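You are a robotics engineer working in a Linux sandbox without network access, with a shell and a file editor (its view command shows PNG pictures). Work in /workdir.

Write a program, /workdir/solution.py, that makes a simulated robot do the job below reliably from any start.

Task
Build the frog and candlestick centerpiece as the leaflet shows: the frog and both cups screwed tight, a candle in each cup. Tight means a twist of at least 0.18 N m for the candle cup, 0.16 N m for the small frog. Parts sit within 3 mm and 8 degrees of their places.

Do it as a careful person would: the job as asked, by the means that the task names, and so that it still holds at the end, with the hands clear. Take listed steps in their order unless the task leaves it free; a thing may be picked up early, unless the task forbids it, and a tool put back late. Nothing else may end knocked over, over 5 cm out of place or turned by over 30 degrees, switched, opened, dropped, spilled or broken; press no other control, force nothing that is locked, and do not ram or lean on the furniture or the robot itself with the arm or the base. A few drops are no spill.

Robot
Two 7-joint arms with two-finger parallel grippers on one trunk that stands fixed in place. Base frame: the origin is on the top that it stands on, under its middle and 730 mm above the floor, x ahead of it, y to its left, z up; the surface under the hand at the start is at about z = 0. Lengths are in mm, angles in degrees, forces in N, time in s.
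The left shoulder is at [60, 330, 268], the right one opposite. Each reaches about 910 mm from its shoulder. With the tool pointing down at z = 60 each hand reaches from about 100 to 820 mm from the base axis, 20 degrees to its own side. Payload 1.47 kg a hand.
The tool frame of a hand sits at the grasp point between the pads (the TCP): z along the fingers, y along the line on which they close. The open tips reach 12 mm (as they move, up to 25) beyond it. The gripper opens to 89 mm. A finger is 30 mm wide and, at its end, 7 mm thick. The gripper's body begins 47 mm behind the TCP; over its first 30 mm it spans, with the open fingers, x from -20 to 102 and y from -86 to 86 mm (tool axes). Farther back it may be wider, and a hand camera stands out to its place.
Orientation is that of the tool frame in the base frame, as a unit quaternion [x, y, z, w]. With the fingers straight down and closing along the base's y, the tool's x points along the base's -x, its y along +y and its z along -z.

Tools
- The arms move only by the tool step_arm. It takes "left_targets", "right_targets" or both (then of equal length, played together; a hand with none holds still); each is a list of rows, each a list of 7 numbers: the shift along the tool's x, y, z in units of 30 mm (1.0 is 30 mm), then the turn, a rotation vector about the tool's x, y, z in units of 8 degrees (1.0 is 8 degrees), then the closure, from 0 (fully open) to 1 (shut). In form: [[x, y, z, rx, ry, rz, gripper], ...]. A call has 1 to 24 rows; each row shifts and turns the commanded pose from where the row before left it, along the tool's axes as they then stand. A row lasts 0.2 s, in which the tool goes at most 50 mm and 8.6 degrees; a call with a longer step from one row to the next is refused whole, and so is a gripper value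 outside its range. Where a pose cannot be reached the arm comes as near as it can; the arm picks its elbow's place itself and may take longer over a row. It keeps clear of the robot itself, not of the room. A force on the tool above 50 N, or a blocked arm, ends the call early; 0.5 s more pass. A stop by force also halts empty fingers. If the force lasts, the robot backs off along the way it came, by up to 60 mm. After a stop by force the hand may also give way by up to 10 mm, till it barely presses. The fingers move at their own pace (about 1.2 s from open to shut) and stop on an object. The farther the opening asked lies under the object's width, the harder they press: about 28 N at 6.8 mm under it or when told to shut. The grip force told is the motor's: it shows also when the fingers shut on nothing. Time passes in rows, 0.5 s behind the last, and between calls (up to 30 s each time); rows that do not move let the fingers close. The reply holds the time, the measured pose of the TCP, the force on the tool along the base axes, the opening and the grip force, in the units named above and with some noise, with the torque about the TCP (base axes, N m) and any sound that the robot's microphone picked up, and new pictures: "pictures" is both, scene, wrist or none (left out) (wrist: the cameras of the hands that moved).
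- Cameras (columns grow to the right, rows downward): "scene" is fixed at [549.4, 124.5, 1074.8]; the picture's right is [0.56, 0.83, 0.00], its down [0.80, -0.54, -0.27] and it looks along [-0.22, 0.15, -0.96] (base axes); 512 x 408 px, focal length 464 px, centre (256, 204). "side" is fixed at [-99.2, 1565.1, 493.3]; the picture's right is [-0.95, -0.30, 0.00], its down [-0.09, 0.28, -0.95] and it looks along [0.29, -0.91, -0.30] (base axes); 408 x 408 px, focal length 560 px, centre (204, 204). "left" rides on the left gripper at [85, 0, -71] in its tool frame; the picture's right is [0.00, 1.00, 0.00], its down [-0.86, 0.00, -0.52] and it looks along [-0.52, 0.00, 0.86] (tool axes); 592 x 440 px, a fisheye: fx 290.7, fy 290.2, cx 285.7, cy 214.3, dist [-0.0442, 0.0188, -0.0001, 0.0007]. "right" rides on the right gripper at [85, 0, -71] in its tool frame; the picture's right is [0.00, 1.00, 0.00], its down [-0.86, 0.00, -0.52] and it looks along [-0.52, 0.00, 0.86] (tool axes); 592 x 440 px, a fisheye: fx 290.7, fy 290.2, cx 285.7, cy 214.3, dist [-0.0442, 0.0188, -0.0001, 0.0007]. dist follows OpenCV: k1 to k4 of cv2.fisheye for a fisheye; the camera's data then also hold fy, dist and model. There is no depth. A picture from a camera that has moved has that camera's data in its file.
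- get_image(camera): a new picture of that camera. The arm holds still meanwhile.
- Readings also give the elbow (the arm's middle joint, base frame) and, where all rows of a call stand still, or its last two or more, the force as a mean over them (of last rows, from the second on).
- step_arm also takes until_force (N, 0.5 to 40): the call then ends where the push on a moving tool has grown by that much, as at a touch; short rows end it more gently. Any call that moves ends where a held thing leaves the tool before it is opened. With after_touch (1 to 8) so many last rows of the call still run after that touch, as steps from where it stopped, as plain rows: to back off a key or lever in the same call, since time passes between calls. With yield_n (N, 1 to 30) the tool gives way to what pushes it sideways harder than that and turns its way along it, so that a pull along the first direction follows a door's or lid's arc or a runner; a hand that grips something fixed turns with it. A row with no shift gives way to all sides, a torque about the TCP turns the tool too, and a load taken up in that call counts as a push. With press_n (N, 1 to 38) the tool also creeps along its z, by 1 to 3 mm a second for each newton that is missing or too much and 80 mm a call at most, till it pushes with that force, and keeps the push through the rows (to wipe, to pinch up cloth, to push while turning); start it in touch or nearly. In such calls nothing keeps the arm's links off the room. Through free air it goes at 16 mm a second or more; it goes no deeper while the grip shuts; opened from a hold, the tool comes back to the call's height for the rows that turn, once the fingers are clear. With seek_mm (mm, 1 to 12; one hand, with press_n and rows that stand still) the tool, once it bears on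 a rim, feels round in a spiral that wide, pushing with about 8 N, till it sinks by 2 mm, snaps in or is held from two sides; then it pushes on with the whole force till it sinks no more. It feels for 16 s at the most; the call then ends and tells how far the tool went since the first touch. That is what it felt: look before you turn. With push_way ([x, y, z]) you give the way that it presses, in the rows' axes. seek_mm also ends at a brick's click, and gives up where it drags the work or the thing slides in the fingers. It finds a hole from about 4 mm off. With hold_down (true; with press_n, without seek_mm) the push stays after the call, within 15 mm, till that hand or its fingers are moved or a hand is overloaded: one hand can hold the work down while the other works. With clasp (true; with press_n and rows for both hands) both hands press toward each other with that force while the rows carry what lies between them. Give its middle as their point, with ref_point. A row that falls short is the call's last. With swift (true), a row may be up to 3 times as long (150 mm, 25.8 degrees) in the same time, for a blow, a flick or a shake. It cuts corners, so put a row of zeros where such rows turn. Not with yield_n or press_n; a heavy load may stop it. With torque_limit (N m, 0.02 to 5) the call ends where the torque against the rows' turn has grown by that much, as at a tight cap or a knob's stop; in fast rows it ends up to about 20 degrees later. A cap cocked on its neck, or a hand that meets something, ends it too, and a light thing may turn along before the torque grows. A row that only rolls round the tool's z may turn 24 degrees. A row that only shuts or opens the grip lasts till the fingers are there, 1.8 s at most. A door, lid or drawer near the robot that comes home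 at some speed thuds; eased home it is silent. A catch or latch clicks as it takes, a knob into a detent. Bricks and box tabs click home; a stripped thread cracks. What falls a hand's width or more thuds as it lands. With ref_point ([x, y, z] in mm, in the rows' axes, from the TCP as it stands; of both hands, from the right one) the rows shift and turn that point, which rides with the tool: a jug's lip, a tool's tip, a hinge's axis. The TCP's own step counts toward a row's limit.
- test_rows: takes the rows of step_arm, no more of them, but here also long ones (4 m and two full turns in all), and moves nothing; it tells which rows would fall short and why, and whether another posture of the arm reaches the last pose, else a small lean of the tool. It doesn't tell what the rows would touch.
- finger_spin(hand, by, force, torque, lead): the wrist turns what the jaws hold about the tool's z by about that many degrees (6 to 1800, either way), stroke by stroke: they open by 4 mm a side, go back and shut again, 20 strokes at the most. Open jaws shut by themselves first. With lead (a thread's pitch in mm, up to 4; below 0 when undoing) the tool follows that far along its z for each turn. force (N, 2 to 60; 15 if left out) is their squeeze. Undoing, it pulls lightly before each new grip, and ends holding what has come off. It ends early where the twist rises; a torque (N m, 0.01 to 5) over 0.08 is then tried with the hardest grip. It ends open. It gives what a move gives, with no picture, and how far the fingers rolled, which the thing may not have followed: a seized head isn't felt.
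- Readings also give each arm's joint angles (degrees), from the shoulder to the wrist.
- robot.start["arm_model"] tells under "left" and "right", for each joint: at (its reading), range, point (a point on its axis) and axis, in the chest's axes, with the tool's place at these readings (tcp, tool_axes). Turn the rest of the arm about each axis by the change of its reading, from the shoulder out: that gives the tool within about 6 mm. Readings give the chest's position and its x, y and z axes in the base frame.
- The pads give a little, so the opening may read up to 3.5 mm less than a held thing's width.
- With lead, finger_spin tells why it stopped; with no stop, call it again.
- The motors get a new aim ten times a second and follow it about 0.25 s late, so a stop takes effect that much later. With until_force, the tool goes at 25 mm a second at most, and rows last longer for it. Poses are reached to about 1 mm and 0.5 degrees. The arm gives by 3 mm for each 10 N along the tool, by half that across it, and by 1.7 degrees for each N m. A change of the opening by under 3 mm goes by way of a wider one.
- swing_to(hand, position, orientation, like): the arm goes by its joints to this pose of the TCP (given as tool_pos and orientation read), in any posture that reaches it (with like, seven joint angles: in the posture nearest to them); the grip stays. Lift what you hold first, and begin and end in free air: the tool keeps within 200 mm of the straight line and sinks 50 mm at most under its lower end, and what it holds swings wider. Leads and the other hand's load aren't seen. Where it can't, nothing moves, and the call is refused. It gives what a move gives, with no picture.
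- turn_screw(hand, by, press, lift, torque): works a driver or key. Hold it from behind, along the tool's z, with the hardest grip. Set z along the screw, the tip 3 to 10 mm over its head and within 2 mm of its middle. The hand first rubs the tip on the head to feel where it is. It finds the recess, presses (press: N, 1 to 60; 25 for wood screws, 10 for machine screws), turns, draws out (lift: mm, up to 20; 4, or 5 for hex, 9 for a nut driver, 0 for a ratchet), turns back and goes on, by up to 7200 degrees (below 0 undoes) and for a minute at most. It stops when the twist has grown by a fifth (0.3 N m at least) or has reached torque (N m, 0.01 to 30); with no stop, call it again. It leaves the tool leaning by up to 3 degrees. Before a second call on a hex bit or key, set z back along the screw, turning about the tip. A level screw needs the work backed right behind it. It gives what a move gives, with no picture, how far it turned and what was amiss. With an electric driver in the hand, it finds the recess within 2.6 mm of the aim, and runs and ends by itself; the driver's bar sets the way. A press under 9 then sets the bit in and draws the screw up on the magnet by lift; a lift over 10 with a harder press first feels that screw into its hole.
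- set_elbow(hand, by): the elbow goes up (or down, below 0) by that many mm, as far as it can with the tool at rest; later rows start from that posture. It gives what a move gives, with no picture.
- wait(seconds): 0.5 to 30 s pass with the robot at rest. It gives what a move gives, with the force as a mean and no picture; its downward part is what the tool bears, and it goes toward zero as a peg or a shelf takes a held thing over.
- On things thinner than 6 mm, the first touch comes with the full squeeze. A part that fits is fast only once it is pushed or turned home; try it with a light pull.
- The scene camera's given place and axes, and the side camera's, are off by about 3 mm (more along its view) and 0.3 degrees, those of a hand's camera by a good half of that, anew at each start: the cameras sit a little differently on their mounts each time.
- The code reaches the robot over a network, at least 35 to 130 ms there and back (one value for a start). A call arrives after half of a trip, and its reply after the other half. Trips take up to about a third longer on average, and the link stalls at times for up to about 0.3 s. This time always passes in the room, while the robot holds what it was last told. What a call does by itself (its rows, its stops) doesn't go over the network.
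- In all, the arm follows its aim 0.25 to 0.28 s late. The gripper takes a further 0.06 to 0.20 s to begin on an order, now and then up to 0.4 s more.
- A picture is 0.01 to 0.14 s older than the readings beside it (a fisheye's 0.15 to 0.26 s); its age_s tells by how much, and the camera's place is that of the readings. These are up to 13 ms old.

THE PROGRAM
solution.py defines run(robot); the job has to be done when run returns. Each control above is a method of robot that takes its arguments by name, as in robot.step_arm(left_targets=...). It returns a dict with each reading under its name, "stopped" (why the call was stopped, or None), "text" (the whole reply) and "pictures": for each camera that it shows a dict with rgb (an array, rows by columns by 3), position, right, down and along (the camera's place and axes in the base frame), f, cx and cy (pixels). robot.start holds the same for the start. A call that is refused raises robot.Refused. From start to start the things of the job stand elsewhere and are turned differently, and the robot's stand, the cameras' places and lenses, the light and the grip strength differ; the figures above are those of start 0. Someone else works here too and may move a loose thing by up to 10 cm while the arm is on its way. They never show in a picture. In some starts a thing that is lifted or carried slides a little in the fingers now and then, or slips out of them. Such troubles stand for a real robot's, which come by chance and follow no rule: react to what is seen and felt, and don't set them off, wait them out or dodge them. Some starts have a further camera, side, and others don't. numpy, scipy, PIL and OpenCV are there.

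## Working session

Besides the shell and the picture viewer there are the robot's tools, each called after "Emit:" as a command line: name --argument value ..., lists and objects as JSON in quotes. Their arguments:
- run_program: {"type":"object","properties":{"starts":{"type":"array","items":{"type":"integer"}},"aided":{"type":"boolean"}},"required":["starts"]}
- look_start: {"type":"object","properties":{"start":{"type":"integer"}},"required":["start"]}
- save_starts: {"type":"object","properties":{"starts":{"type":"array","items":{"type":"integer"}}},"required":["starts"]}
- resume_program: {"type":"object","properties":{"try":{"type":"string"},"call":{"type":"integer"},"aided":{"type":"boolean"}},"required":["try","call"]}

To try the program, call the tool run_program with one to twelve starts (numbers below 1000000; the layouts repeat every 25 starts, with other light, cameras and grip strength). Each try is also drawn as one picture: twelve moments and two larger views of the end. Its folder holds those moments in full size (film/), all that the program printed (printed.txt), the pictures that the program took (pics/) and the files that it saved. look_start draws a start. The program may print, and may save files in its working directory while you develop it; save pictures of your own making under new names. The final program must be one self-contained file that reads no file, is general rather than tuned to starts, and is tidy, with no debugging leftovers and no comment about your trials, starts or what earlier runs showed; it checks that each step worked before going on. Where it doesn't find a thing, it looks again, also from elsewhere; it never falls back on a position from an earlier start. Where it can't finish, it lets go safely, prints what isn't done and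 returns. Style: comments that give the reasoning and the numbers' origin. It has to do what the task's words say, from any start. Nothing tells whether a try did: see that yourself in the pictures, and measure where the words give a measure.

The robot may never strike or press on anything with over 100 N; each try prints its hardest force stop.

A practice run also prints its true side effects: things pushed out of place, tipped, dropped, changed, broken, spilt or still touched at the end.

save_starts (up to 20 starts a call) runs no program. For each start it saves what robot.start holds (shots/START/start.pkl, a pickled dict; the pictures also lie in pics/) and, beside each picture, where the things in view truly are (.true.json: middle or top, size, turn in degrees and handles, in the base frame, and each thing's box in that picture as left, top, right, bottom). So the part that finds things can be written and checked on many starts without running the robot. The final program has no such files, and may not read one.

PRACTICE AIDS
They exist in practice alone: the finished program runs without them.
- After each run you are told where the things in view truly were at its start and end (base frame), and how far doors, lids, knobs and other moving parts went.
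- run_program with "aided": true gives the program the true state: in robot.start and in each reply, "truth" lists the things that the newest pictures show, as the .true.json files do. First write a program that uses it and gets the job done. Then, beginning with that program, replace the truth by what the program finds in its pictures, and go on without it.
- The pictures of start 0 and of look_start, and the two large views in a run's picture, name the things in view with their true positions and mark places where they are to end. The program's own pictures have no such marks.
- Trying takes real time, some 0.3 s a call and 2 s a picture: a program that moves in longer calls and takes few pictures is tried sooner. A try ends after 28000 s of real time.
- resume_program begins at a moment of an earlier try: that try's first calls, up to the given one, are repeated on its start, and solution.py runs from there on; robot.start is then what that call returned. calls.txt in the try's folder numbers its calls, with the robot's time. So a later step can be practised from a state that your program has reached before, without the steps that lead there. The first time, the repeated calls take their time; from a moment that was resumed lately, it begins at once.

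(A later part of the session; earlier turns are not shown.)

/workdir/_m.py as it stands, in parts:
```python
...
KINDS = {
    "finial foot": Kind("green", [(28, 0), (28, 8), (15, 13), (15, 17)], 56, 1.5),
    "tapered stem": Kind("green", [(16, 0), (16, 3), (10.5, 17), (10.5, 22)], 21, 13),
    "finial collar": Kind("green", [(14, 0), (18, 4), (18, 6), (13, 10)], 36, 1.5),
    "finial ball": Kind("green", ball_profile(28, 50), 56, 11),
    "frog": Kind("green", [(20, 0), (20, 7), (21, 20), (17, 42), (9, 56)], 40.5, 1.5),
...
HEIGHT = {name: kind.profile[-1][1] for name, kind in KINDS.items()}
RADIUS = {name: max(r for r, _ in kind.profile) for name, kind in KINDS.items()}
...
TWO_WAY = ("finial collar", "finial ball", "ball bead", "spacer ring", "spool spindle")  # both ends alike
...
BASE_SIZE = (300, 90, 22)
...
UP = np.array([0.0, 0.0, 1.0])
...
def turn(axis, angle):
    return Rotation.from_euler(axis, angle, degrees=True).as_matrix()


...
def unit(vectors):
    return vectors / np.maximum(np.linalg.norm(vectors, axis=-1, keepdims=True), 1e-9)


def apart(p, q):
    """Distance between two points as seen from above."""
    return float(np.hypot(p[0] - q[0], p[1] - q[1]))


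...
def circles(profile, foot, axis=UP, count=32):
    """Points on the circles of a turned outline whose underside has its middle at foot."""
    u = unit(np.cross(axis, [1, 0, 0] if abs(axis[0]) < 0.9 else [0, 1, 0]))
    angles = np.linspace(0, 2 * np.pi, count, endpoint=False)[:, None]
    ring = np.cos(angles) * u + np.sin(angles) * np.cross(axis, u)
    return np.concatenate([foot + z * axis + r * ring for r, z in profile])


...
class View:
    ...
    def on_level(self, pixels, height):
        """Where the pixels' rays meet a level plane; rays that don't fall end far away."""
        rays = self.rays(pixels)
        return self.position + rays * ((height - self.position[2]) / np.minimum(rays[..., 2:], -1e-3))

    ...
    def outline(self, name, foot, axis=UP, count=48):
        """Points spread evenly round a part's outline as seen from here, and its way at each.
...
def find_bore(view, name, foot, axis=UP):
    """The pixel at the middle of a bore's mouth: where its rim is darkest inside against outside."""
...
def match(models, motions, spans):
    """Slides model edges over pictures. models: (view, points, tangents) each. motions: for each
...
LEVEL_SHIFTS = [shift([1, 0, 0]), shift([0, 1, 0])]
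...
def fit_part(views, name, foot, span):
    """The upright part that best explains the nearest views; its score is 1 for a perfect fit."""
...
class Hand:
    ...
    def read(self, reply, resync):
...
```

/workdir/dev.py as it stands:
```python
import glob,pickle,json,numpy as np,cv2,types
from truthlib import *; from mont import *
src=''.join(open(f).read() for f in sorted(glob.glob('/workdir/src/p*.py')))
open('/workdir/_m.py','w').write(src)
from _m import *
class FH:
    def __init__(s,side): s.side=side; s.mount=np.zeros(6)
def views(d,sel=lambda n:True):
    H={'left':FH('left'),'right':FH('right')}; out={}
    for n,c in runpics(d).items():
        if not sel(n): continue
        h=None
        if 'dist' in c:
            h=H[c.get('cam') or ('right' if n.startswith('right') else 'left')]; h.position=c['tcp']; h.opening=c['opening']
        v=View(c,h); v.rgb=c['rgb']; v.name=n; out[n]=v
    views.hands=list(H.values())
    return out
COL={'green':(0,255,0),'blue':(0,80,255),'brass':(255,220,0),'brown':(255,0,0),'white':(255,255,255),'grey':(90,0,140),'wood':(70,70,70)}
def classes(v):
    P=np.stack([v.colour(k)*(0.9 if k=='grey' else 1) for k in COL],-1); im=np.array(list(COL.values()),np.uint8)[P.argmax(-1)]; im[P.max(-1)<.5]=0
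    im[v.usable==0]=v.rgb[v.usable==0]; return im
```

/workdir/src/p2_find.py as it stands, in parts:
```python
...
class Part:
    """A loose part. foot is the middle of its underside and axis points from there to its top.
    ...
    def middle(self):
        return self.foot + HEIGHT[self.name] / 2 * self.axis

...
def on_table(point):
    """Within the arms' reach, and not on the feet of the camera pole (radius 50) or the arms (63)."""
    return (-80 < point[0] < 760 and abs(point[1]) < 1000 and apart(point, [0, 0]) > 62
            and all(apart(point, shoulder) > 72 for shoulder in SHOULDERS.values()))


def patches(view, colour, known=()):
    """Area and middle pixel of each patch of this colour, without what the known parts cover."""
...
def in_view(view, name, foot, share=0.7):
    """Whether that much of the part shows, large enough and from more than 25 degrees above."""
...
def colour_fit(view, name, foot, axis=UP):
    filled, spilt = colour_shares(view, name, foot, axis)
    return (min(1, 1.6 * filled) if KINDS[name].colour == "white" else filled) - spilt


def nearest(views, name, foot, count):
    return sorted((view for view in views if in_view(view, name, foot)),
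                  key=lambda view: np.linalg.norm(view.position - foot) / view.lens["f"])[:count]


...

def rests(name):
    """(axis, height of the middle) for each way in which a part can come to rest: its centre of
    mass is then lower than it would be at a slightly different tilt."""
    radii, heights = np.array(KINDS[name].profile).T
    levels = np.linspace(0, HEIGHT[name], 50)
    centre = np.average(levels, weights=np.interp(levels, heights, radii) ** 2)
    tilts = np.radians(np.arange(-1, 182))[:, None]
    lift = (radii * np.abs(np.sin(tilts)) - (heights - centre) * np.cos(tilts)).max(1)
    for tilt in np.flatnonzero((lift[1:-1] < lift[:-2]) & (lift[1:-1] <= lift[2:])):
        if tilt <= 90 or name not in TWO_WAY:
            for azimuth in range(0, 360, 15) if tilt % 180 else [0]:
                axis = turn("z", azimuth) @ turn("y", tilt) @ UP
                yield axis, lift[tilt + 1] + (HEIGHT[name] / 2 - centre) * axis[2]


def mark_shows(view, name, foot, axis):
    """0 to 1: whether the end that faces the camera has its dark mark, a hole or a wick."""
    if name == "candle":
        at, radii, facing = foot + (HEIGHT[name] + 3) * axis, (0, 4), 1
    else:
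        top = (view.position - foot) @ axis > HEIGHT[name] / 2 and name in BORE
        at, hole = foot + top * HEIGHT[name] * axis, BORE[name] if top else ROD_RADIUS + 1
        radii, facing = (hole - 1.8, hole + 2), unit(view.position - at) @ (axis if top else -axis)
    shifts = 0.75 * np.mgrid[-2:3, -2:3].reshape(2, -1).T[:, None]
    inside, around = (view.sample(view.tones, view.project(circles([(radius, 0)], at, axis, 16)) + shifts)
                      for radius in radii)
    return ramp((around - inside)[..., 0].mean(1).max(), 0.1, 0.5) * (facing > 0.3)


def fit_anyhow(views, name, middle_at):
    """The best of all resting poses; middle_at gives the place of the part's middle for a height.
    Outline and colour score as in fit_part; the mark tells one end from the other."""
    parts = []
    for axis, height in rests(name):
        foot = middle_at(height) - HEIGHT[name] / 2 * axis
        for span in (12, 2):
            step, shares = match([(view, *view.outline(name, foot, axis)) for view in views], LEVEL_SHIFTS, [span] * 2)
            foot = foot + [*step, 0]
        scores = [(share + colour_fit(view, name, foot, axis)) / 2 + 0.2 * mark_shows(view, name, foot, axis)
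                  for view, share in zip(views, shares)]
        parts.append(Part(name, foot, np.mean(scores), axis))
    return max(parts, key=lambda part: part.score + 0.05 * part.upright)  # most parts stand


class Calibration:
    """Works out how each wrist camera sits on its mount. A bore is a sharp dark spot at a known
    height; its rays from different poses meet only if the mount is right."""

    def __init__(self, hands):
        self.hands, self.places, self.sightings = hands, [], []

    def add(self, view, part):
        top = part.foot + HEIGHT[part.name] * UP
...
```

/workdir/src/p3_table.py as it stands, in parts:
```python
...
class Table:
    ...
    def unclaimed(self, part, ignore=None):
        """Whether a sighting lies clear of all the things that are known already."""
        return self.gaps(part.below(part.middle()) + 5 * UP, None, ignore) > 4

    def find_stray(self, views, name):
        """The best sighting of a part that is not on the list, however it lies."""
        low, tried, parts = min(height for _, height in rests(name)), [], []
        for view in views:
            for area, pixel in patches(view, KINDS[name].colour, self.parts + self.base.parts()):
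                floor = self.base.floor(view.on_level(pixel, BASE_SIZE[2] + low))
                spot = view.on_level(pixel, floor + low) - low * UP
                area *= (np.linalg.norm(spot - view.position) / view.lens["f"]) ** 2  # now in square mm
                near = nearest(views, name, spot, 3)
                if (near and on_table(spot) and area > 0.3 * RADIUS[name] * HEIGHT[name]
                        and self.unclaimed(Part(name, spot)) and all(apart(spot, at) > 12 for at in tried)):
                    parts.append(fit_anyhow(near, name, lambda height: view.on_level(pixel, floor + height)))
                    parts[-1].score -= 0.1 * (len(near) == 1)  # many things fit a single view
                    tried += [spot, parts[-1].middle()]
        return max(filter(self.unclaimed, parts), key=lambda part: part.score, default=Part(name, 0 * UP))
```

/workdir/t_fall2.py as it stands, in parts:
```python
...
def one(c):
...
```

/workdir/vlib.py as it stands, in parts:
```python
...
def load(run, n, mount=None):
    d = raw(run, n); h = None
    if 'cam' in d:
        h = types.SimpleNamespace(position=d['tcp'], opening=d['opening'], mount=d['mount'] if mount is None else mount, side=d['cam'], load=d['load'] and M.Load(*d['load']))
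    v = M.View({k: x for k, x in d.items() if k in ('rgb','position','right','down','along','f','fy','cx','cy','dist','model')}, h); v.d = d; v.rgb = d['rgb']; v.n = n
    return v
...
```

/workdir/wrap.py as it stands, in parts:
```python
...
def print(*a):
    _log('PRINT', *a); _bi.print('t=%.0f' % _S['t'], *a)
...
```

View /workdir/view/s.png

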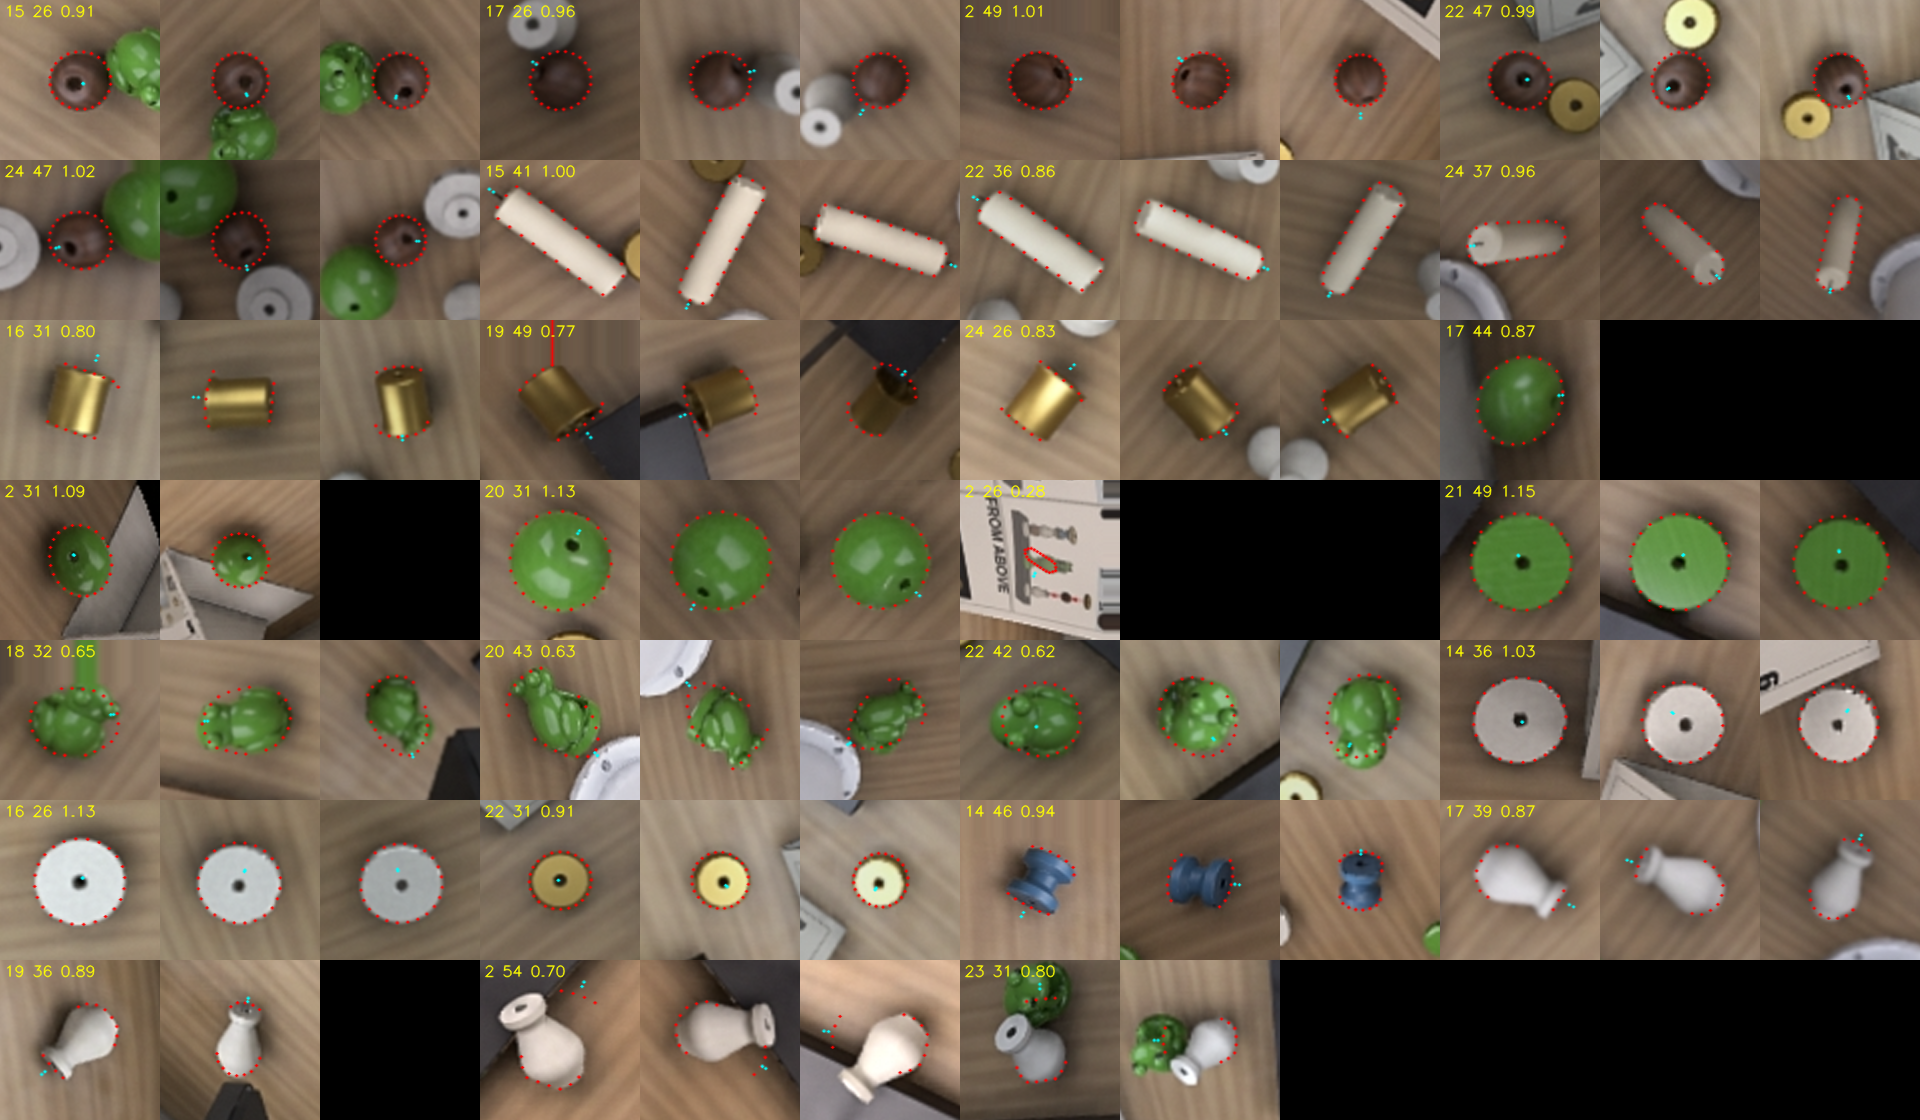

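```bash
cd /workdir; python3 - <<'EOF'
p='src/p2_find.py'; s=open(p).read()
a=s.index('def rests(name):'); b=s.index('def mark_shows')
s=s[:a]+s[b:]
a=s.index('def fit_anyhow'); b=s.index('class Calibration')
s=s[:a]+'''def fit_fallen(views, name, pixel, floor):
    """The pose that best explains the views, for a part whose middle shows at about this pixel of
    the first one. Its axis is searched in steps of 30 degrees, then more finely round the best.
    Outline and colour score as in fit_part; the mark, worth 0.2 more, tells one end from the other."""
    def fit(axis):
        height = HEIGHT[name] / 2 * axis[2] - circles(KINDS[name].profile, 0, axis)[:, 2].min()
        foot = views[0].on_level(pixel, floor + height) - HEIGHT[name] / 2 * axis
        for span in (12, 2):
            step, shares = match([(view, *view.outline(name, foot, axis)) for view in views], LEVEL_SHIFTS, [span] * 2)
            foot = foot + [*step, 0]
        scores = [(share + colour_fit(view, name, foot, axis)) / 2 + 0.2 * mark_shows(view, name, foot, axis)
                  for view, share in zip(views, shares)]
        return Part(name, foot, np.mean(scores), axis)

    def best(axes):
        return max(map(fit, axes), key=lambda part: part.score + 0.05 * part.upright)  # most parts stand

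    part = best(turn("z", azimuth) @ turn("y", tilt) @ UP for tilt in range(0, 91 if name in TWO_WAY else 181, 30)
                for azimuth in (range(0, 360, 30) if tilt % 180 else [0]))
    for slope in (0.26, 0.12):
        part = best([UP, part.axis, *unit(circles([(slope, 1)], 0, part.axis, 8))])
    return part if name in TWO_WAY else best([part.axis, -part.axis])


'''+s[b:]
open(p,'w').write(s)
p='src/p3_table.py'; s=open(p).read()
a=s.index('    def find_stray')
s=s[:a]+'''    def find_stray(self, views, name):
        """The best sighting of a part that is not on the list, however it lies."""
        half, tried, parts = min(RADIUS[name], HEIGHT[name] / 2), [], []
        for view in views:
            for area, pixel in patches(view, KINDS[name].colour, self.parts + self.base.parts()):
                floor = self.base.floor(view.on_level(pixel, BASE_SIZE[2] + half))
                spot = view.on_level(pixel, floor + half) - half * UP
                area *= (np.linalg.norm(spot - view.position) / view.lens["f"]) ** 2  # now in square mm
                if (on_table(spot) and in_view(view, name, spot) and area > 0.3 * RADIUS[name] * HEIGHT[name]
                        and self.unclaimed(Part(name, spot)) and all(apart(spot, at) > 12 for at in tried)):
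                    others = nearest([other for other in views if other is not view], name, spot, 2)
                    parts.append(fit_fallen([view, *others], name, pixel, floor))
                    parts[-1].score -= 0.1 * (not others)  # many things fit a single view
                    tried += [spot, parts[-1].middle()]
        return max(filter(self.unclaimed, parts), key=lambda part: part.score, default=Part(name, 0 * UP))
'''
open(p,'w').write(s)
EOF
sed -i 's/fit_anyhow/fit_fallen/g' t_fall2.py; time OMP_NUM_THREADS=1 python3 t_fall2.py | cut -c1-150
```

```text
14 ball bead     41  2.8s truth ([357.0, -172.0, 15.0], 0) | [ 357. -172.   14.] t0 a0 1.00  
15 ball bead     26  2.6s truth ([183.0, 107.0, 16.0], 163) | [183. 106.  17.] t29 a-30 1.01  
16 ball bead     46  1.9s truth ([205.0, 751.0, 15.0], 180) | [204. 752.  14.] t0 a0 1.02  
17 ball bead     26  2.5s truth ([373.0, 220.0, 17.0], 127) | [374. 220.  17.] t48 a26 0.97  
18 ball bead     42  2.7s truth ([301.0, -505.0, 15.0], 180) | [ 302. -505.   14.] t0 a0 1.08  
19 ball bead     31  2.6s truth ([433.0, 215.0, 15.0], 180) | [434. 215.  14.] t0 a0 1.08  
2 ball bead     49  3.5s truth ([563.0, -293.0, 17.0], 141) | [ 563. -293.   17.] t19 a-55 1.06  
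22 ball bead     47  3.1s truth ([502.0, 62.0, 15.0], 180) | [502.  62.  14.] t0 a0 0.99  
24 ball bead     47  3.5s truth ([393.0, -224.0, 17.0], 137) | [ 393. -224.   17.] t46 a-153 1.02  [ 220. -925.   17.] t85 a65 0.65  
15 candle        41  6.2s truth ([211.0, -118.0, 11.0], 90) | [ 217. -116.   28.] t60 a-167 0.67  [ 346. -603.   17.] t80 a40 0.19  [ 265. -637.   28.
22 candle        36 26.7s truth ([216.0, -264.0, 11.0], 90) | [ 225. -264.   26.] t65 a156 0.73  [ 311. -699.   38.] t145 a-98 0.54  [ 428. -287.   33
24 candle        37 25.0s truth ([202.0, -84.0, 11.0], 90) | [  65. -217.   40.] t0 a0 0.96  [  65. -217.   40.] t0 a0 0.96  [  64. -217.   40.] t0 a0
16 candle cup    31  3.3s truth [] | [375. 362.  16.] t90 a-98 0.83  
19 candle cup    49  3.7s truth [] | [290.  70.  16.] t90 a-90 0.78  
21 candle cup    34  0.1s truth [] | 
24 candle cup    26  3.5s truth [] | [148.  92.  16.] t90 a165 0.83  
15 drip pan      46 27.1s truth ([482.0, -242.0, 6.0], 0) | [ 482. -242.    6.] t0 a0 1.14  [ 367. -396.   12.] t164 a19 0.38  [ 368. -452.   13.] t16
17 drip pan      60 15.3s truth ([462.0, -252.0, 6.0], 0) | [ 462. -253.    6.] t0 a0 1.17  [ 306. -483.   25.] t104 a-173 0.35  [ 373. -542.   19.] t
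19 drip pan      54 24.7s truth ([558.0, -457.0, 6.0], 0) | [ 558. -457.    6.] t0 a0 1.12  [ 368. -640.   13.] t161 a-39 0.43  [295.  91.  25.] t90 a
2 drip pan      39 16.4s truth ([533.0, -384.0, 6.0], 0) | [ 533. -384.    6.] t0 a0 1.10  [ 288. -545.   15.] t37 a-90 0.43  [ 308. -484.   25.] t85 
21 drip pan      39 11.8s truth ([196.0, 104.0, 6.0], 0) | [195. 104.   6.] t0 a0 1.15  [ 306. -408.    6.] t0 a0 0.25  
14 finial ball   26  2.7s truth ([537.0, -368.0, 25.0], 0) | [ 537. -368.   25.] t0 a0 1.07  
15 finial ball   36  2.8s truth ([207.0, 24.0, 25.0], 0) | [207.  23.  25.] t0 a0 1.08  
16 finial ball   54  3.0s truth ([221.0, -54.0, 25.0], 0) | [221. -54.  25.] t0 a0 1.09  
17 finial ball   44  1.0s truth ([688.0, -464.0, 28.0], 82) | [ 687. -464.   28.] t95 a-20 0.92  
18 finial ball   26  4.1s truth ([441.0, -719.0, 25.0], 180) | [ 440. -718.   25.] t0 a0 1.11  [ 116. -107.   28.] t90 a90 0.23  
19 finial ball   44  2.8s truth ([360.0, -388.0, 25.0], 0) | [ 360. -388.   25.] t0 a0 1.10  
2 finial ball   31  1.9s truth ([552.0, -559.0, 28.0], 114) | [ 554. -565.   25.] t0 a0 0.93  
20 finial ball   31  4.9s truth ([212.0, -522.0, 28.0], 35) | [ 212. -522.   28.] t43 a-162 1.14  [421. -33.  28.] t60 a-90 0.28  
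14 finial collar 31  2.7s truth ([440.0, 460.0, 5.0], 0) | [440. 459.   5.] t0 a0 1.13  
15 finial collar 51  4.1s truth ([270.0, 197.0, 5.0], 0) | [270. 197.   5.] t0 a0 1.08  [ 686. -170.   17.] t69 a-133 0.52  
16 finial collar 41  4.5s truth ([250.0, 465.0, 5.0], 0) | [250. 465.   5.] t0 a0 1.12  [ 92. 161.   5.] t0 a0 0.54  
17 finial collar 31  1.8s truth ([265.0, 9.0, 5.0], 0) | [265.   9.   5.] t0 a0 1.15  
2 finial collar 26  2.7s truth ([87.0, 61.0, 16.0], 180) | [ 700. -302.   18.] t77 a-121 0.47  
21 finial collar 54  6.1s truth ([320.0, 322.0, 5.0], 180) | [320. 322.   5.] t0 a0 1.14  
22 finial collar 52  4.9s truth ([142.0, -114.0, 5.0], 0) | [ 141. -115.    5.] t0 a0 1.12  [395.  42.   5.] t0 a0 0.52  
23 finial collar 26  2.7s truth ([156.0, -12.0, 5.0], 180) | [156. -12.   5.] t0 a0 1.13  
18 finial foot   47  6.7s truth ([146.0, -563.0, 9.0], 0) | [ 146. -563.    8.] t0 a0 1.12  [ 176. -825.   26.] t113 a-151 0.71  
19 finial foot   26  3.8s truth ([306.0, -408.0, 9.0], 0) | [ 306. -408.    8.] t0 a0 1.04  
20 finial foot   48 10.4s truth ([533.0, -416.0, 9.0], 0) | [ 533. -417.   12.] t7 a-45 1.17  [ 116. -420.   20.] t26 a-79 0.75  
21 finial foot   49  5.0s truth ([266.0, -11.0, 9.0], 180) | [266. -11.  10.] t173 a135 1.15  
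23 finial foot   39  3.0s truth ([136.0, -87.0, 9.0], 0) | [135. -88.   8.] t0 a0 1.14  
18 frog          32  4.1s truth [] | [ 178. -828.   30.] t7 a-45 0.73  
20 frog          43  5.0s truth [] | [ 122. -414.   21.] t90 a128 0.69  
22 frog          42  4.2s truth [] | [401.  47.  32.] t15 a45 0.74  
14 round foot    36  7.2s truth ([563.0, 379.0, 9.0], 180) | [562. 378.  10.] t172 a-90 1.04  [283. -68.  25.] t90 a-30 0.39  [394.   5.  31.] t0 a0 0
16 round foot    26 15.4s truth ([87.0, 585.0, 9.0], 180) | [ 87. 585.  10.] t173 a90 1.15  [367. 271.  41.] t125 a-174 0.48  [339. 219.  47.] t90 a-1
18 round foot    52 15.2s truth ([363.0, -638.0, 9.0], 0) | [ 364. -639.   12.] t7 a-45 1.16  [ 242. -860.   21.] t120 a180 0.43  [ 308. -915.   25.] 
2 round foot    44 32.1s truth ([193.0, -178.0, 9.0], 0) | [ 193. -180.   12.] t7 a-90 1.16  [ 298. -634.   20.] t30 a120 0.55  [397. 369.  25.] t90 a
20 round foot    26 21.9s truth ([293.0, -382.0, 9.0], 0) | [ 294. -383.   12.] t7 a-90 1.16  [ 304. -721.   25.] t90 a-157 0.48  [ 250. -666.   16.] 
23 round foot    50 26.9s truth [] | [ 291. -163.   34.] t7 a-0 1.12  [336.  87.  24.] t100 a-5 0.30  [ -19. -331.   25.] t95 a-85 0.25  
24 round foot    31 25.6s truth ([351.0, -235.0, 9.0], 0) | [ 352. -235.   12.] t8 a-0 1.17  [ 201. -464.   22.] t115 a-45 0.59  [ 321. -386.   23.] t
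14 spacer ring   54  2.7s truth ([281.0, 261.0, 5.0], 180) | [282. 261.   4.] t0 a0 1.10  
15 spacer ring   31 12.5s truth ([253.0, -80.0, 5.0], 180) | [253. -81.   4.] t0 a0 1.14  [ 321. -355.   17.] t65 a-101 0.52  [ 250. -287.   17.] t90 
21 spacer ring   44 13.6s truth ([205.0, -97.0, 5.0], 0) | [205. -97.   4.] t0 a0 1.15  [ 303. -459.   15.] t50 a-72 0.55  [ 303. -407.   12.] t31 a-7
22 spacer ring   31  6.5s truth ([476.0, 38.0, 5.0], 0) | [476.  38.   4.] t0 a0 0.91  [477.  37.   4.] t0 a0 0.83  
23 spacer ring   44  2.6s truth [] | [219. -86.   4.] t0 a0 1.12  
24 spacer ring   42  4.8s truth ([378.0, 29.0, 5.0], 180) | [378.  29.   4.] t0 a0 1.12  [139.  94.  17.] t66 a10 0.63  
14 spool spindle 46  2.5s truth ([467.0, 374.0, 15.0], 90) | [468. 373.  16.] t95 a-115 0.95  
17 spool spindle 52  2.5s truth ([288.0, -103.0, 15.0], 0) | [ 288. -104.   15.] t0 a0 1.10  
18 spool spindle 37  6.1s truth ([215.0, -55.0, 15.0], 0) | [215. -55.  15.] t0 a0 1.14  [-17.  75.  21.] t52 a90 0.26  [-70.  29.  20.] t60 a90 0.19 
20 spool spindle 36  4.6s truth ([248.0, 168.0, 15.0], 0) | [248. 169.  15.] t0 a0 1.12  [-79. -14.  17.] t79 a-95 0.27  
16 tapered stem  36  3.2s truth ([176.0, 208.0, 11.0], 0) | [174. 208.  11.] t0 a0 1.11  
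22 tapered stem  26  3.9s truth ([197.0, -33.0, 11.0], 0) | [196. -34.  11.] t0 a0 1.09  
17 vase spindle  39 15.8s truth ([142.0, -226.0, 16.0], 99) | [ 142. -226.   16.] t95 a15 0.88  [408.   3.  50.] t14 a135 0.38  [ -56. -334.   20.] t7
19 vase spindle  36  7.9s truth ([587.0, 171.0, 16.0], 99) | [588. 171.  16.] t97 a-150 0.90  [353. -13.  43.] t74 a147 0.25  [ 23. 413.  18.] t85 a35
2 vase spindle  54 18.6s truth ([287.0, 18.0, 22.0], 60) | [287.  18.  23.] t60 a-22 0.84  [319.   6.  46.] t57 a11 0.41  [360.  32.  45.] t60 a-150 0
21 vase spindle  26 16.9s truth ([243.0, -187.0, 26.0], 0) | [ 242. -188.   26.] t0 a0 1.01  [408. 454.  17.] t102 a70 0.37  [331. -59.  40.] t90 a180
23 vase spindle  31  7.1s truth ([420.0, -104.0, 27.0], 36) | [ 420. -103.   27.] t37 a-0 1.08  [ 303. -904.   18.] t90 a-127 0.26  [ 105. -765.   18.
real	5m33.927s
user	10m21.169s
sys	0m4.239s
```

View /workdir/view/s.png

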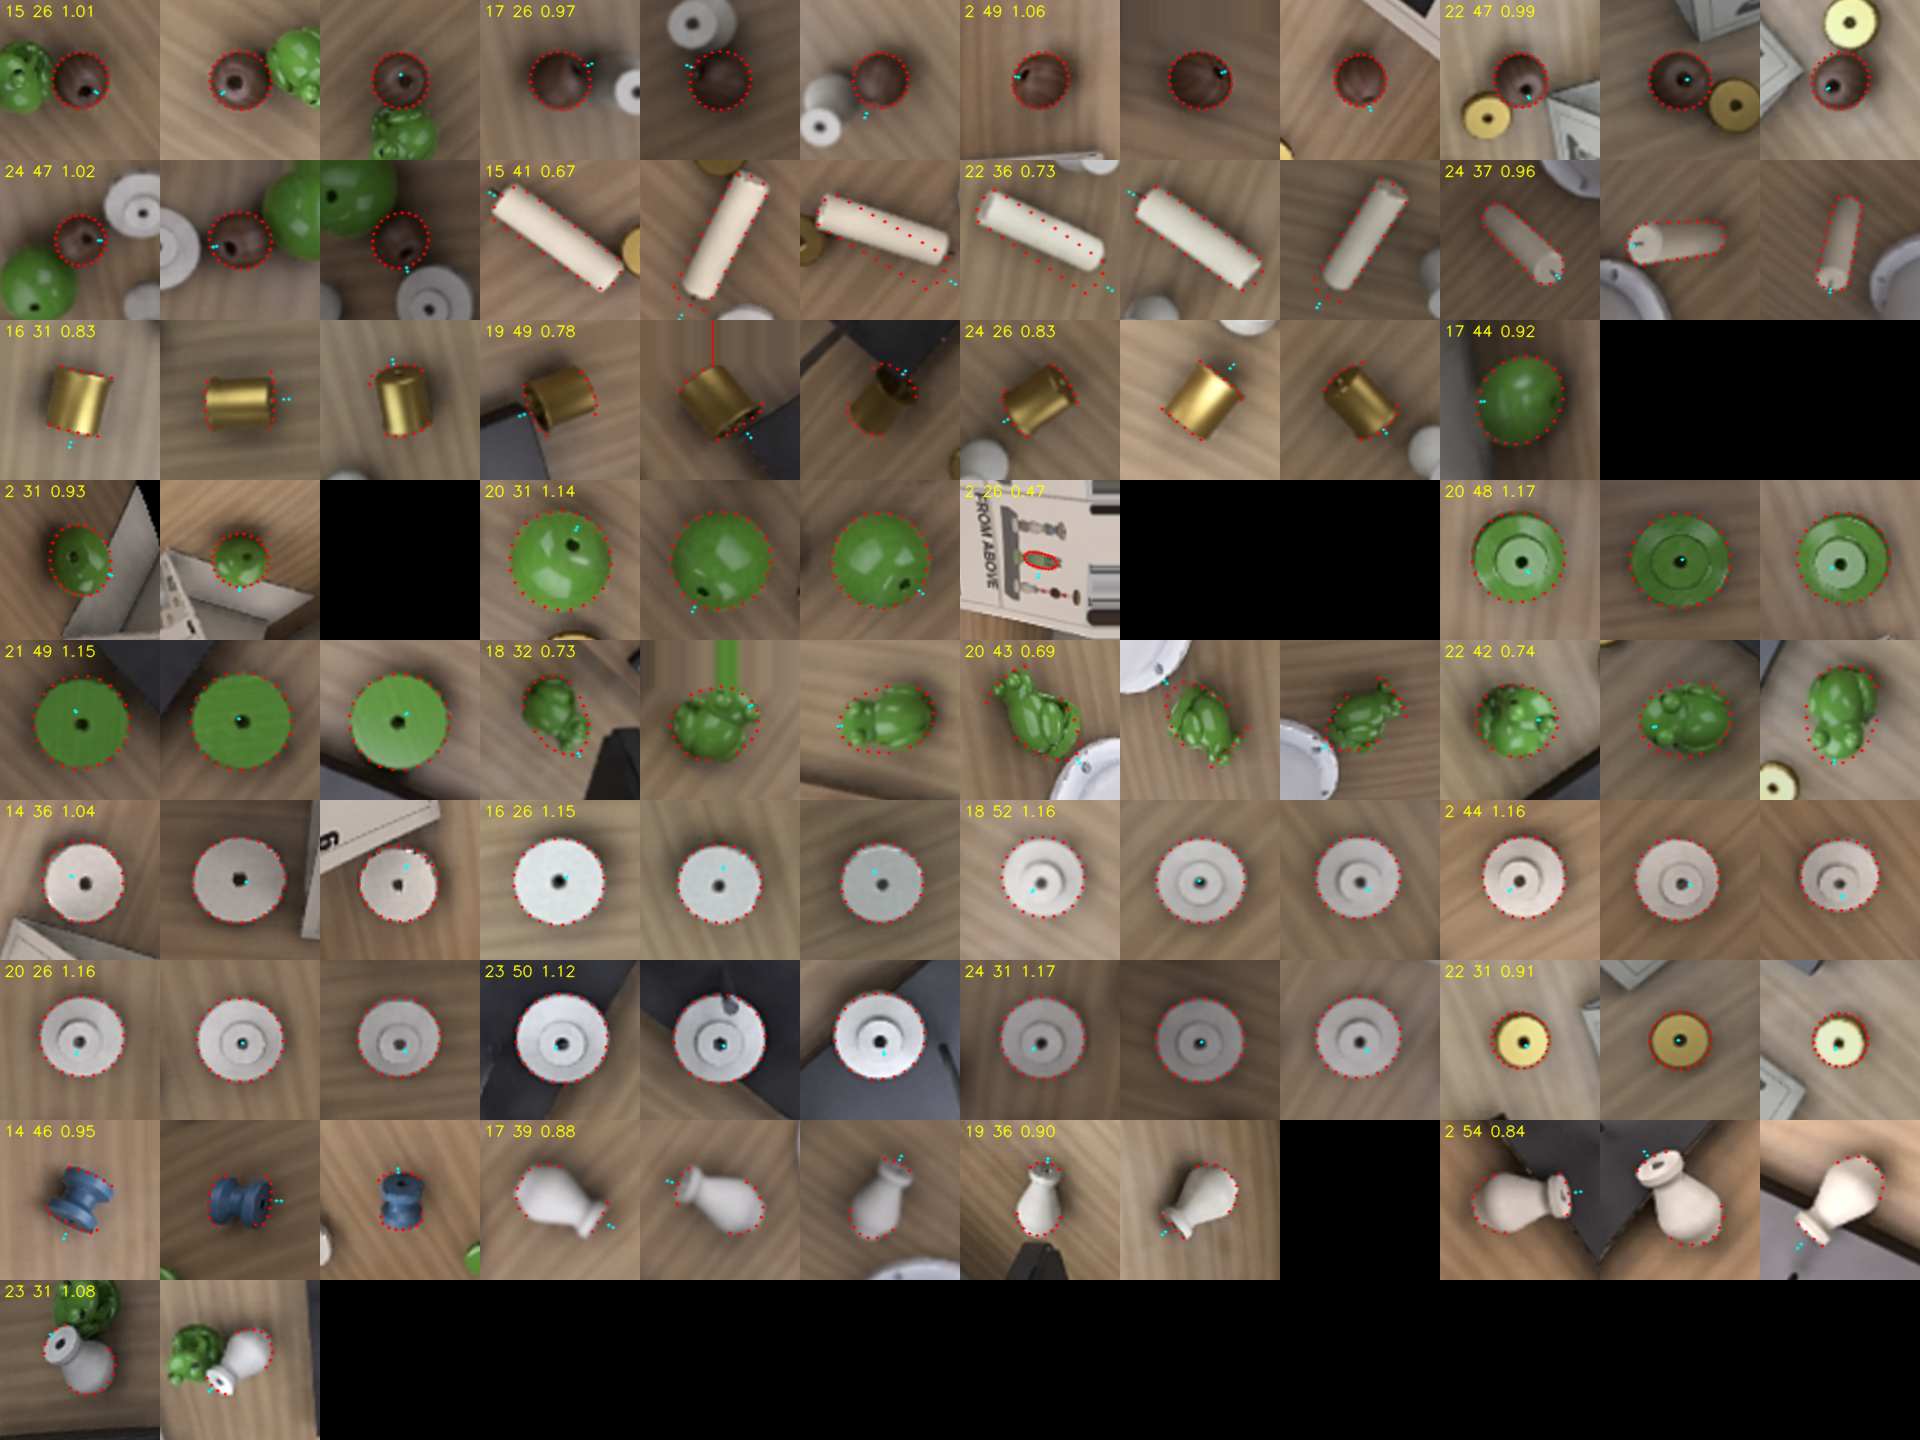

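```bash
cd /workdir; python3 - <<'EOF'
p='src/p2_find.py'; s=open(p).read()
a=s.index('def fit_fallen'); b=s.index('class Calibration')
s=s[:a]+'''def tilts(name):
    """The tilts at which a part can come to rest, with a small bonus for the likelier ones. Left to
    itself it rests where its centre of mass is lowest; it may also lean on something."""
    radii, heights = np.array(KINDS[name].profile).T
    levels = np.linspace(0, HEIGHT[name], 50)
    centre = np.average(levels, weights=np.interp(levels, heights, radii) ** 2)
    angles = np.radians(np.arange(-1, 182))[:, None]
    lift = (radii * np.abs(np.sin(angles)) - (heights - centre) * np.cos(angles)).max(1)
    stable = np.flatnonzero((lift[1:-1] < lift[:-2]) & (lift[1:-1] <= lift[2:]))
    stable = stable[stable <= 90] if name in TWO_WAY else stable
    leaning = [tilt for tilt in (20, 40, 60) if np.abs(stable - tilt).min() > 10 and name != "frog"]
    return [(tilt, 0.05) for tilt in stable] + [(tilt, 0) for tilt in leaning]


def fit_fallen(views, name, pixel, floor):
    """The pose that best explains the views, for a part whose middle shows at about this pixel of
    the first one. Outline and colour score as in fit_part; the mark tells one end from the other."""
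    parts = []
    for tilt, bonus in tilts(name):
        for azimuth in range(0, 360, 15) if tilt % 180 else [0]:
            axis = turn("z", azimuth) @ turn("y", tilt) @ UP
            height = HEIGHT[name] / 2 * axis[2] - circles(KINDS[name].profile, 0, axis)[:, 2].min()
            foot = views[0].on_level(pixel, floor + height) - HEIGHT[name] / 2 * axis
            for span in (12, 2):
                edges = [(view, *view.outline(name, foot, axis)) for view in views]
                step, shares = match(edges, LEVEL_SHIFTS, [span] * 2)
                foot = foot + [*step, 0]
            scores = [(share + colour_fit(view, name, foot, axis)) / 2 + 0.2 * mark_shows(view, name, foot, axis)
                      for view, share in zip(views, shares)]
            parts.append(Part(name, foot, np.mean(scores) + bonus * (1 + (tilt == 0)), axis))
    return max(parts, key=lambda part: part.score)


'''+s[b:]
open(p,'w').write(s)
EOF
cat >> t_fall2.py <<'EOF'
EOF
time OMP_NUM_THREADS=1 python3 t_fall2.py | cut -c1-150 | awk '{ if ($0 ~ /, (0|180)\) \| [^t]*t0 a0 1\.[0-9]+ *$/) n++; else print } END {print n, "plain"}'
```

```text
15 ball bead     26  4.5s truth ([183.0, 107.0, 16.0], 163) | [182. 106.  14.] t0 a0 1.01  
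17 ball bead     26  4.6s truth ([373.0, 220.0, 17.0], 127) | [374. 220.  17.] t43 a15 1.01  
2 ball bead     49  6.4s truth ([563.0, -293.0, 17.0], 141) | [ 563. -293.   17.] t20 a-60 1.06  
24 ball bead     47  7.7s truth ([393.0, -224.0, 17.0], 137) | [ 393. -224.   17.] t43 a-120 1.07  [ 220. -925.   17.] t64 a60 0.70  
15 candle        41 10.3s truth ([211.0, -118.0, 11.0], 90) | [ 215. -117.   11.] t90 a-165 1.05  [ 346. -615.   11.] t90 a30 0.23  [ 270. -663.   11.
22 candle        36 37.2s truth ([216.0, -264.0, 11.0], 90) | [ 219. -266.   11.] t90 a165 0.91  [ 312. -699.   37.] t40 a60 0.67  [ 429. -290.   33.]
24 candle        37 38.5s truth ([202.0, -84.0, 11.0], 90) | [  65. -217.   40.] t0 a0 1.06  [  65. -217.   40.] t0 a0 1.06  [  64. -217.   40.] t0 a0
16 candle cup    31  5.0s truth [] | [375. 362.  16.] t88 a75 0.85  
19 candle cup    49  6.4s truth [] | [290.  71.  16.] t88 a-90 0.82  
21 candle cup    34  0.1s truth [] | 
24 candle cup    26  6.2s truth [] | [148.  91.  16.] t88 a165 0.88  
15 drip pan      46 41.1s truth ([482.0, -242.0, 6.0], 0) | [ 482. -242.    6.] t0 a0 1.24  [ 367. -397.    6.] t180 a0 0.40  [ 373. -447.   25.] t90 
17 drip pan      60 19.0s truth ([462.0, -252.0, 6.0], 0) | [ 462. -253.    6.] t0 a0 1.27  [ 311. -483.   25.] t90 a180 0.37  [ 363. -551.    6.] t18
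19 drip pan      54 33.4s truth ([558.0, -457.0, 6.0], 0) | [ 558. -457.    6.] t0 a0 1.22  [293.  62.  16.] t40 a-135 0.47  [ 365. -699.    6.] t0 a0
2 drip pan      39 27.3s truth ([533.0, -384.0, 6.0], 0) | [ 533. -384.    6.] t0 a0 1.20  [ 369. -545.    6.] t0 a0 0.48  [ 309. -483.   25.] t90 a18
21 drip pan      39 15.2s truth ([196.0, 104.0, 6.0], 0) | [195. 104.   6.] t0 a0 1.25  [ 306. -408.    6.] t0 a0 0.35  
17 finial ball   44  2.2s truth ([688.0, -464.0, 28.0], 82) | [ 687. -464.   28.] t81 a165 0.95  
18 finial ball   26  6.5s truth ([441.0, -719.0, 25.0], 180) | [ 440. -718.   25.] t0 a0 1.21  [ 113. -100.   28.] t81 a90 0.27  
2 finial ball   31  4.0s truth ([552.0, -559.0, 28.0], 114) | [ 552. -561.   28.] t63 a105 1.14  
20 finial ball   31  9.9s truth ([212.0, -522.0, 28.0], 35) | [ 212. -521.   27.] t40 a-165 1.18  [420. -37.  28.] t63 a-105 0.31  
15 finial collar 51  6.4s truth ([270.0, 197.0, 5.0], 0) | [270. 197.   5.] t0 a0 1.18  [ 687. -170.   16.] t60 a-135 0.37  
16 finial collar 41  8.4s truth ([250.0, 465.0, 5.0], 0) | [250. 465.   5.] t0 a0 1.22  [ 92. 161.   5.] t0 a0 0.64  
2 finial collar 26  6.5s truth ([87.0, 61.0, 16.0], 180) | [ 709. -311.   16.] t60 a-120 0.36  
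22 finial collar 52  9.6s truth ([142.0, -114.0, 5.0], 0) | [ 141. -115.    5.] t0 a0 1.22  [395.  42.   5.] t0 a0 0.62  
18 finial foot   47  8.0s truth ([146.0, -563.0, 9.0], 0) | [ 146. -563.    8.] t0 a0 1.22  [ 181. -823.   28.] t60 a30 0.69  
20 finial foot   48 13.7s truth ([533.0, -416.0, 9.0], 0) | [ 533. -416.    8.] t0 a0 1.20  [ 116. -419.   18.] t20 a-135 0.71  
21 finial foot   49  6.8s truth ([266.0, -11.0, 9.0], 180) | [267. -11.   8.] t180 a0 1.20  
18 frog          32  1.3s truth [] | [ 176. -827.   28.] t0 a0 0.75  
20 frog          43  1.8s truth [] | [ 121. -413.   19.] t100 a135 0.68  
22 frog          42  1.7s truth [] | [398.  42.  28.] t0 a0 0.72  
14 round foot    36  8.3s truth ([563.0, 379.0, 9.0], 180) | [563. 379.   9.] t180 a0 1.08  [283. -68.  25.] t90 a-30 0.44  [394.   5.  31.] t0 a0 0.2
16 round foot    26 26.3s truth ([87.0, 585.0, 9.0], 180) | [ 87. 585.   9.] t180 a0 1.18  [342. 211.  47.] t90 a-150 0.46  [366. 286.  45.] t40 a-90 
18 round foot    52 19.0s truth ([363.0, -638.0, 9.0], 0) | [ 364. -638.    9.] t0 a0 1.16  [ 250. -863.   25.] t90 a-165 0.53  [ 311. -902.   25.] t9
2 round foot    44 40.2s truth ([193.0, -178.0, 9.0], 0) | [ 192. -179.    9.] t0 a0 1.16  [396. 368.  25.] t90 a165 0.56  [ 311. -628.   23.] t40 a0 
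20 round foot    26 29.0s truth ([293.0, -382.0, 9.0], 0) | [ 293. -382.    9.] t0 a0 1.15  [ 303. -693.   25.] t90 a-150 0.50  [ 269. -852.    9.] t0
23 round foot    50 41.1s truth [] | [ 290. -163.   31.] t0 a0 1.17  [337.  78.  25.] t90 a-15 0.33  [ -14. -330.   25.] t90 a-90 0.29  
24 round foot    31 39.6s truth ([351.0, -235.0, 9.0], 0) | [ 351. -235.    9.] t0 a0 1.17  [ 195. -462.   25.] t90 a-165 0.61  [ 305. -385.   25.] t9
15 spacer ring   31 21.6s truth ([253.0, -80.0, 5.0], 180) | [253. -81.   4.] t0 a0 1.24  [ 320. -362.   17.] t90 a45 0.59  [ 315. -296.    4.] t0 a0 
21 spacer ring   44 22.9s truth ([205.0, -97.0, 5.0], 0) | [205. -97.   4.] t0 a0 1.25  [ 304. -397.   10.] t20 a105 0.43  [ 314. -462.   17.] t90 a15
22 spacer ring   31 12.0s truth ([476.0, 38.0, 5.0], 0) | [476.  38.   4.] t0 a0 1.01  [477.  37.   4.] t0 a0 0.93  
23 spacer ring   44  5.9s truth [] | [219. -86.   4.] t0 a0 1.22  
24 spacer ring   42  9.4s truth ([378.0, 29.0, 5.0], 180) | [378.  29.   4.] t0 a0 1.22  [148.  93.   4.] t0 a0 0.66  
14 spool spindle 46  3.8s truth ([467.0, 374.0, 15.0], 90) | [468. 374.  15.] t90 a-120 0.99  
18 spool spindle 37  9.8s truth ([215.0, -55.0, 15.0], 0) | [215. -55.  15.] t0 a0 1.24  [-16.  73.  15.] t90 a-90 0.28  [-56.  40.  15.] t90 a45 0.21
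20 spool spindle 36  8.9s truth ([248.0, 168.0, 15.0], 0) | [248. 169.  15.] t0 a0 1.22  [-83. -17.  15.] t90 a75 0.22  
17 vase spindle  39 19.3s truth ([142.0, -226.0, 16.0], 99) | [ 142. -226.   16.] t98 a15 0.92  [405.   3.  50.] t20 a90 0.39  [ -58. -327.   16.] t98
19 vase spindle  36 14.7s truth ([587.0, 171.0, 16.0], 99) | [588. 171.  16.] t98 a-150 0.94  [349. -19.  38.] t98 a-45 0.27  [ 26. 410.  16.] t98 a45
2 vase spindle  54 23.6s truth ([287.0, 18.0, 22.0], 60) | [286.  17.  23.] t60 a-30 0.79  [313.   4.  48.] t0 a0 0.40  [377.  33.  38.] t98 a60 0.33 
21 vase spindle  26 21.5s truth ([243.0, -187.0, 26.0], 0) | [ 242. -188.   26.] t0 a0 1.11  [408. 461.  16.] t98 a75 0.39  [329. -62.  38.] t98 a45 0
23 vase spindle  31  8.5s truth ([420.0, -104.0, 27.0], 36) | [ 420. -103.   26.] t40 a0 1.04  [ 303. -880.   16.] t98 a-165 0.30  [ 103. -769.   16.]
19 plain
real	8m4.853s
user	15m19.430s
sys	0m4.278s
```

```bash
cd /workdir; cat > t_bore.py <<'EOF'
from vlib import *
import collections
st=collections.defaultdict(list)
for d in sorted(glob.glob('runs/021_*')+glob.glob('runs/023_*')):
    run=d[5:]
    for l in open(d+'/log.txt'):
        m=re.search(r'= locate pic(\d+) Part\((.*?) \[ *([-\d.]+) +([-\d.]+) *\].*-> (.*)',l)
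        if not m or m.group(5) in ('None','False'): continue
        name=m.group(2); v=load(run,int(m.group(1))); foot=np.array([float(m.group(3)),float(m.group(4)),0])
        p=M.fit_part([v],name,foot,10)
        b=M.find_bore(v,name,p.foot) if name in M.BORE else 0
        st[name].append((round(p.score,2),b is None,round(float(M.mark_shows(v,name,p.foot,UP)),2),run,v.n))
for k,a in st.items():
    print(k,len(a),'score min %.2f'%min(x[0] for x in a),'nobore',[x for x in a if x[1]][:6],sum(x[1] for x in a),'mark',sorted(x[2] for x in a)[:8])
EOF
python3 t_bore.py
```

```text
finial foot 17 score min 0.74 nobore [] 0 mark [1.0, 1.0, 1.0, 1.0, 1.0, 1.0, 1.0, 1.0]
tapered stem 19 score min 0.81 nobore [] 0 mark [1.0, 1.0, 1.0, 1.0, 1.0, 1.0, 1.0, 1.0]
finial collar 21 score min 0.76 nobore [] 0 mark [1.0, 1.0, 1.0, 1.0, 1.0, 1.0, 1.0, 1.0]
finial ball 21 score min 0.76 nobore [] 0 mark [1.0, 1.0, 1.0, 1.0, 1.0, 1.0, 1.0, 1.0]
frog 18 score min 0.49 nobore [] 0 mark [0.0, 0.0, 0.0, 0.0, 0.0, 0.0, 0.0, 0.0]
round foot 27 score min 0.75 nobore [] 0 mark [1.0, 1.0, 1.0, 1.0, 1.0, 1.0, 1.0, 1.0]
ball bead 29 score min 0.74 nobore [] 0 mark [1.0, 1.0, 1.0, 1.0, 1.0, 1.0, 1.0, 1.0]
vase spindle 25 score min 0.81 nobore [] 0 mark [1.0, 1.0, 1.0, 1.0, 1.0, 1.0, 1.0, 1.0]
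spacer ring 16 score min 0.75 nobore [] 0 mark [1.0, 1.0, 1.0, 1.0, 1.0, 1.0, 1.0, 1.0]
spool spindle 14 score min 0.75 nobore [] 0 mark [1.0, 1.0, 1.0, 1.0, 1.0, 1.0, 1.0, 1.0]
drip pan 26 score min 0.83 nobore [] 0 mark [1.0, 1.0, 1.0, 1.0, 1.0, 1.0, 1.0, 1.0]
candle cup 27 score min 0.68 nobore [] 0 mark [1.0, 1.0, 1.0, 1.0, 1.0, 1.0, 1.0, 1.0]
candle 21 score min 0.68 nobore [] 0 mark [1.0, 1.0, 1.0, 1.0, 1.0, 1.0, 1.0, 1.0]
```

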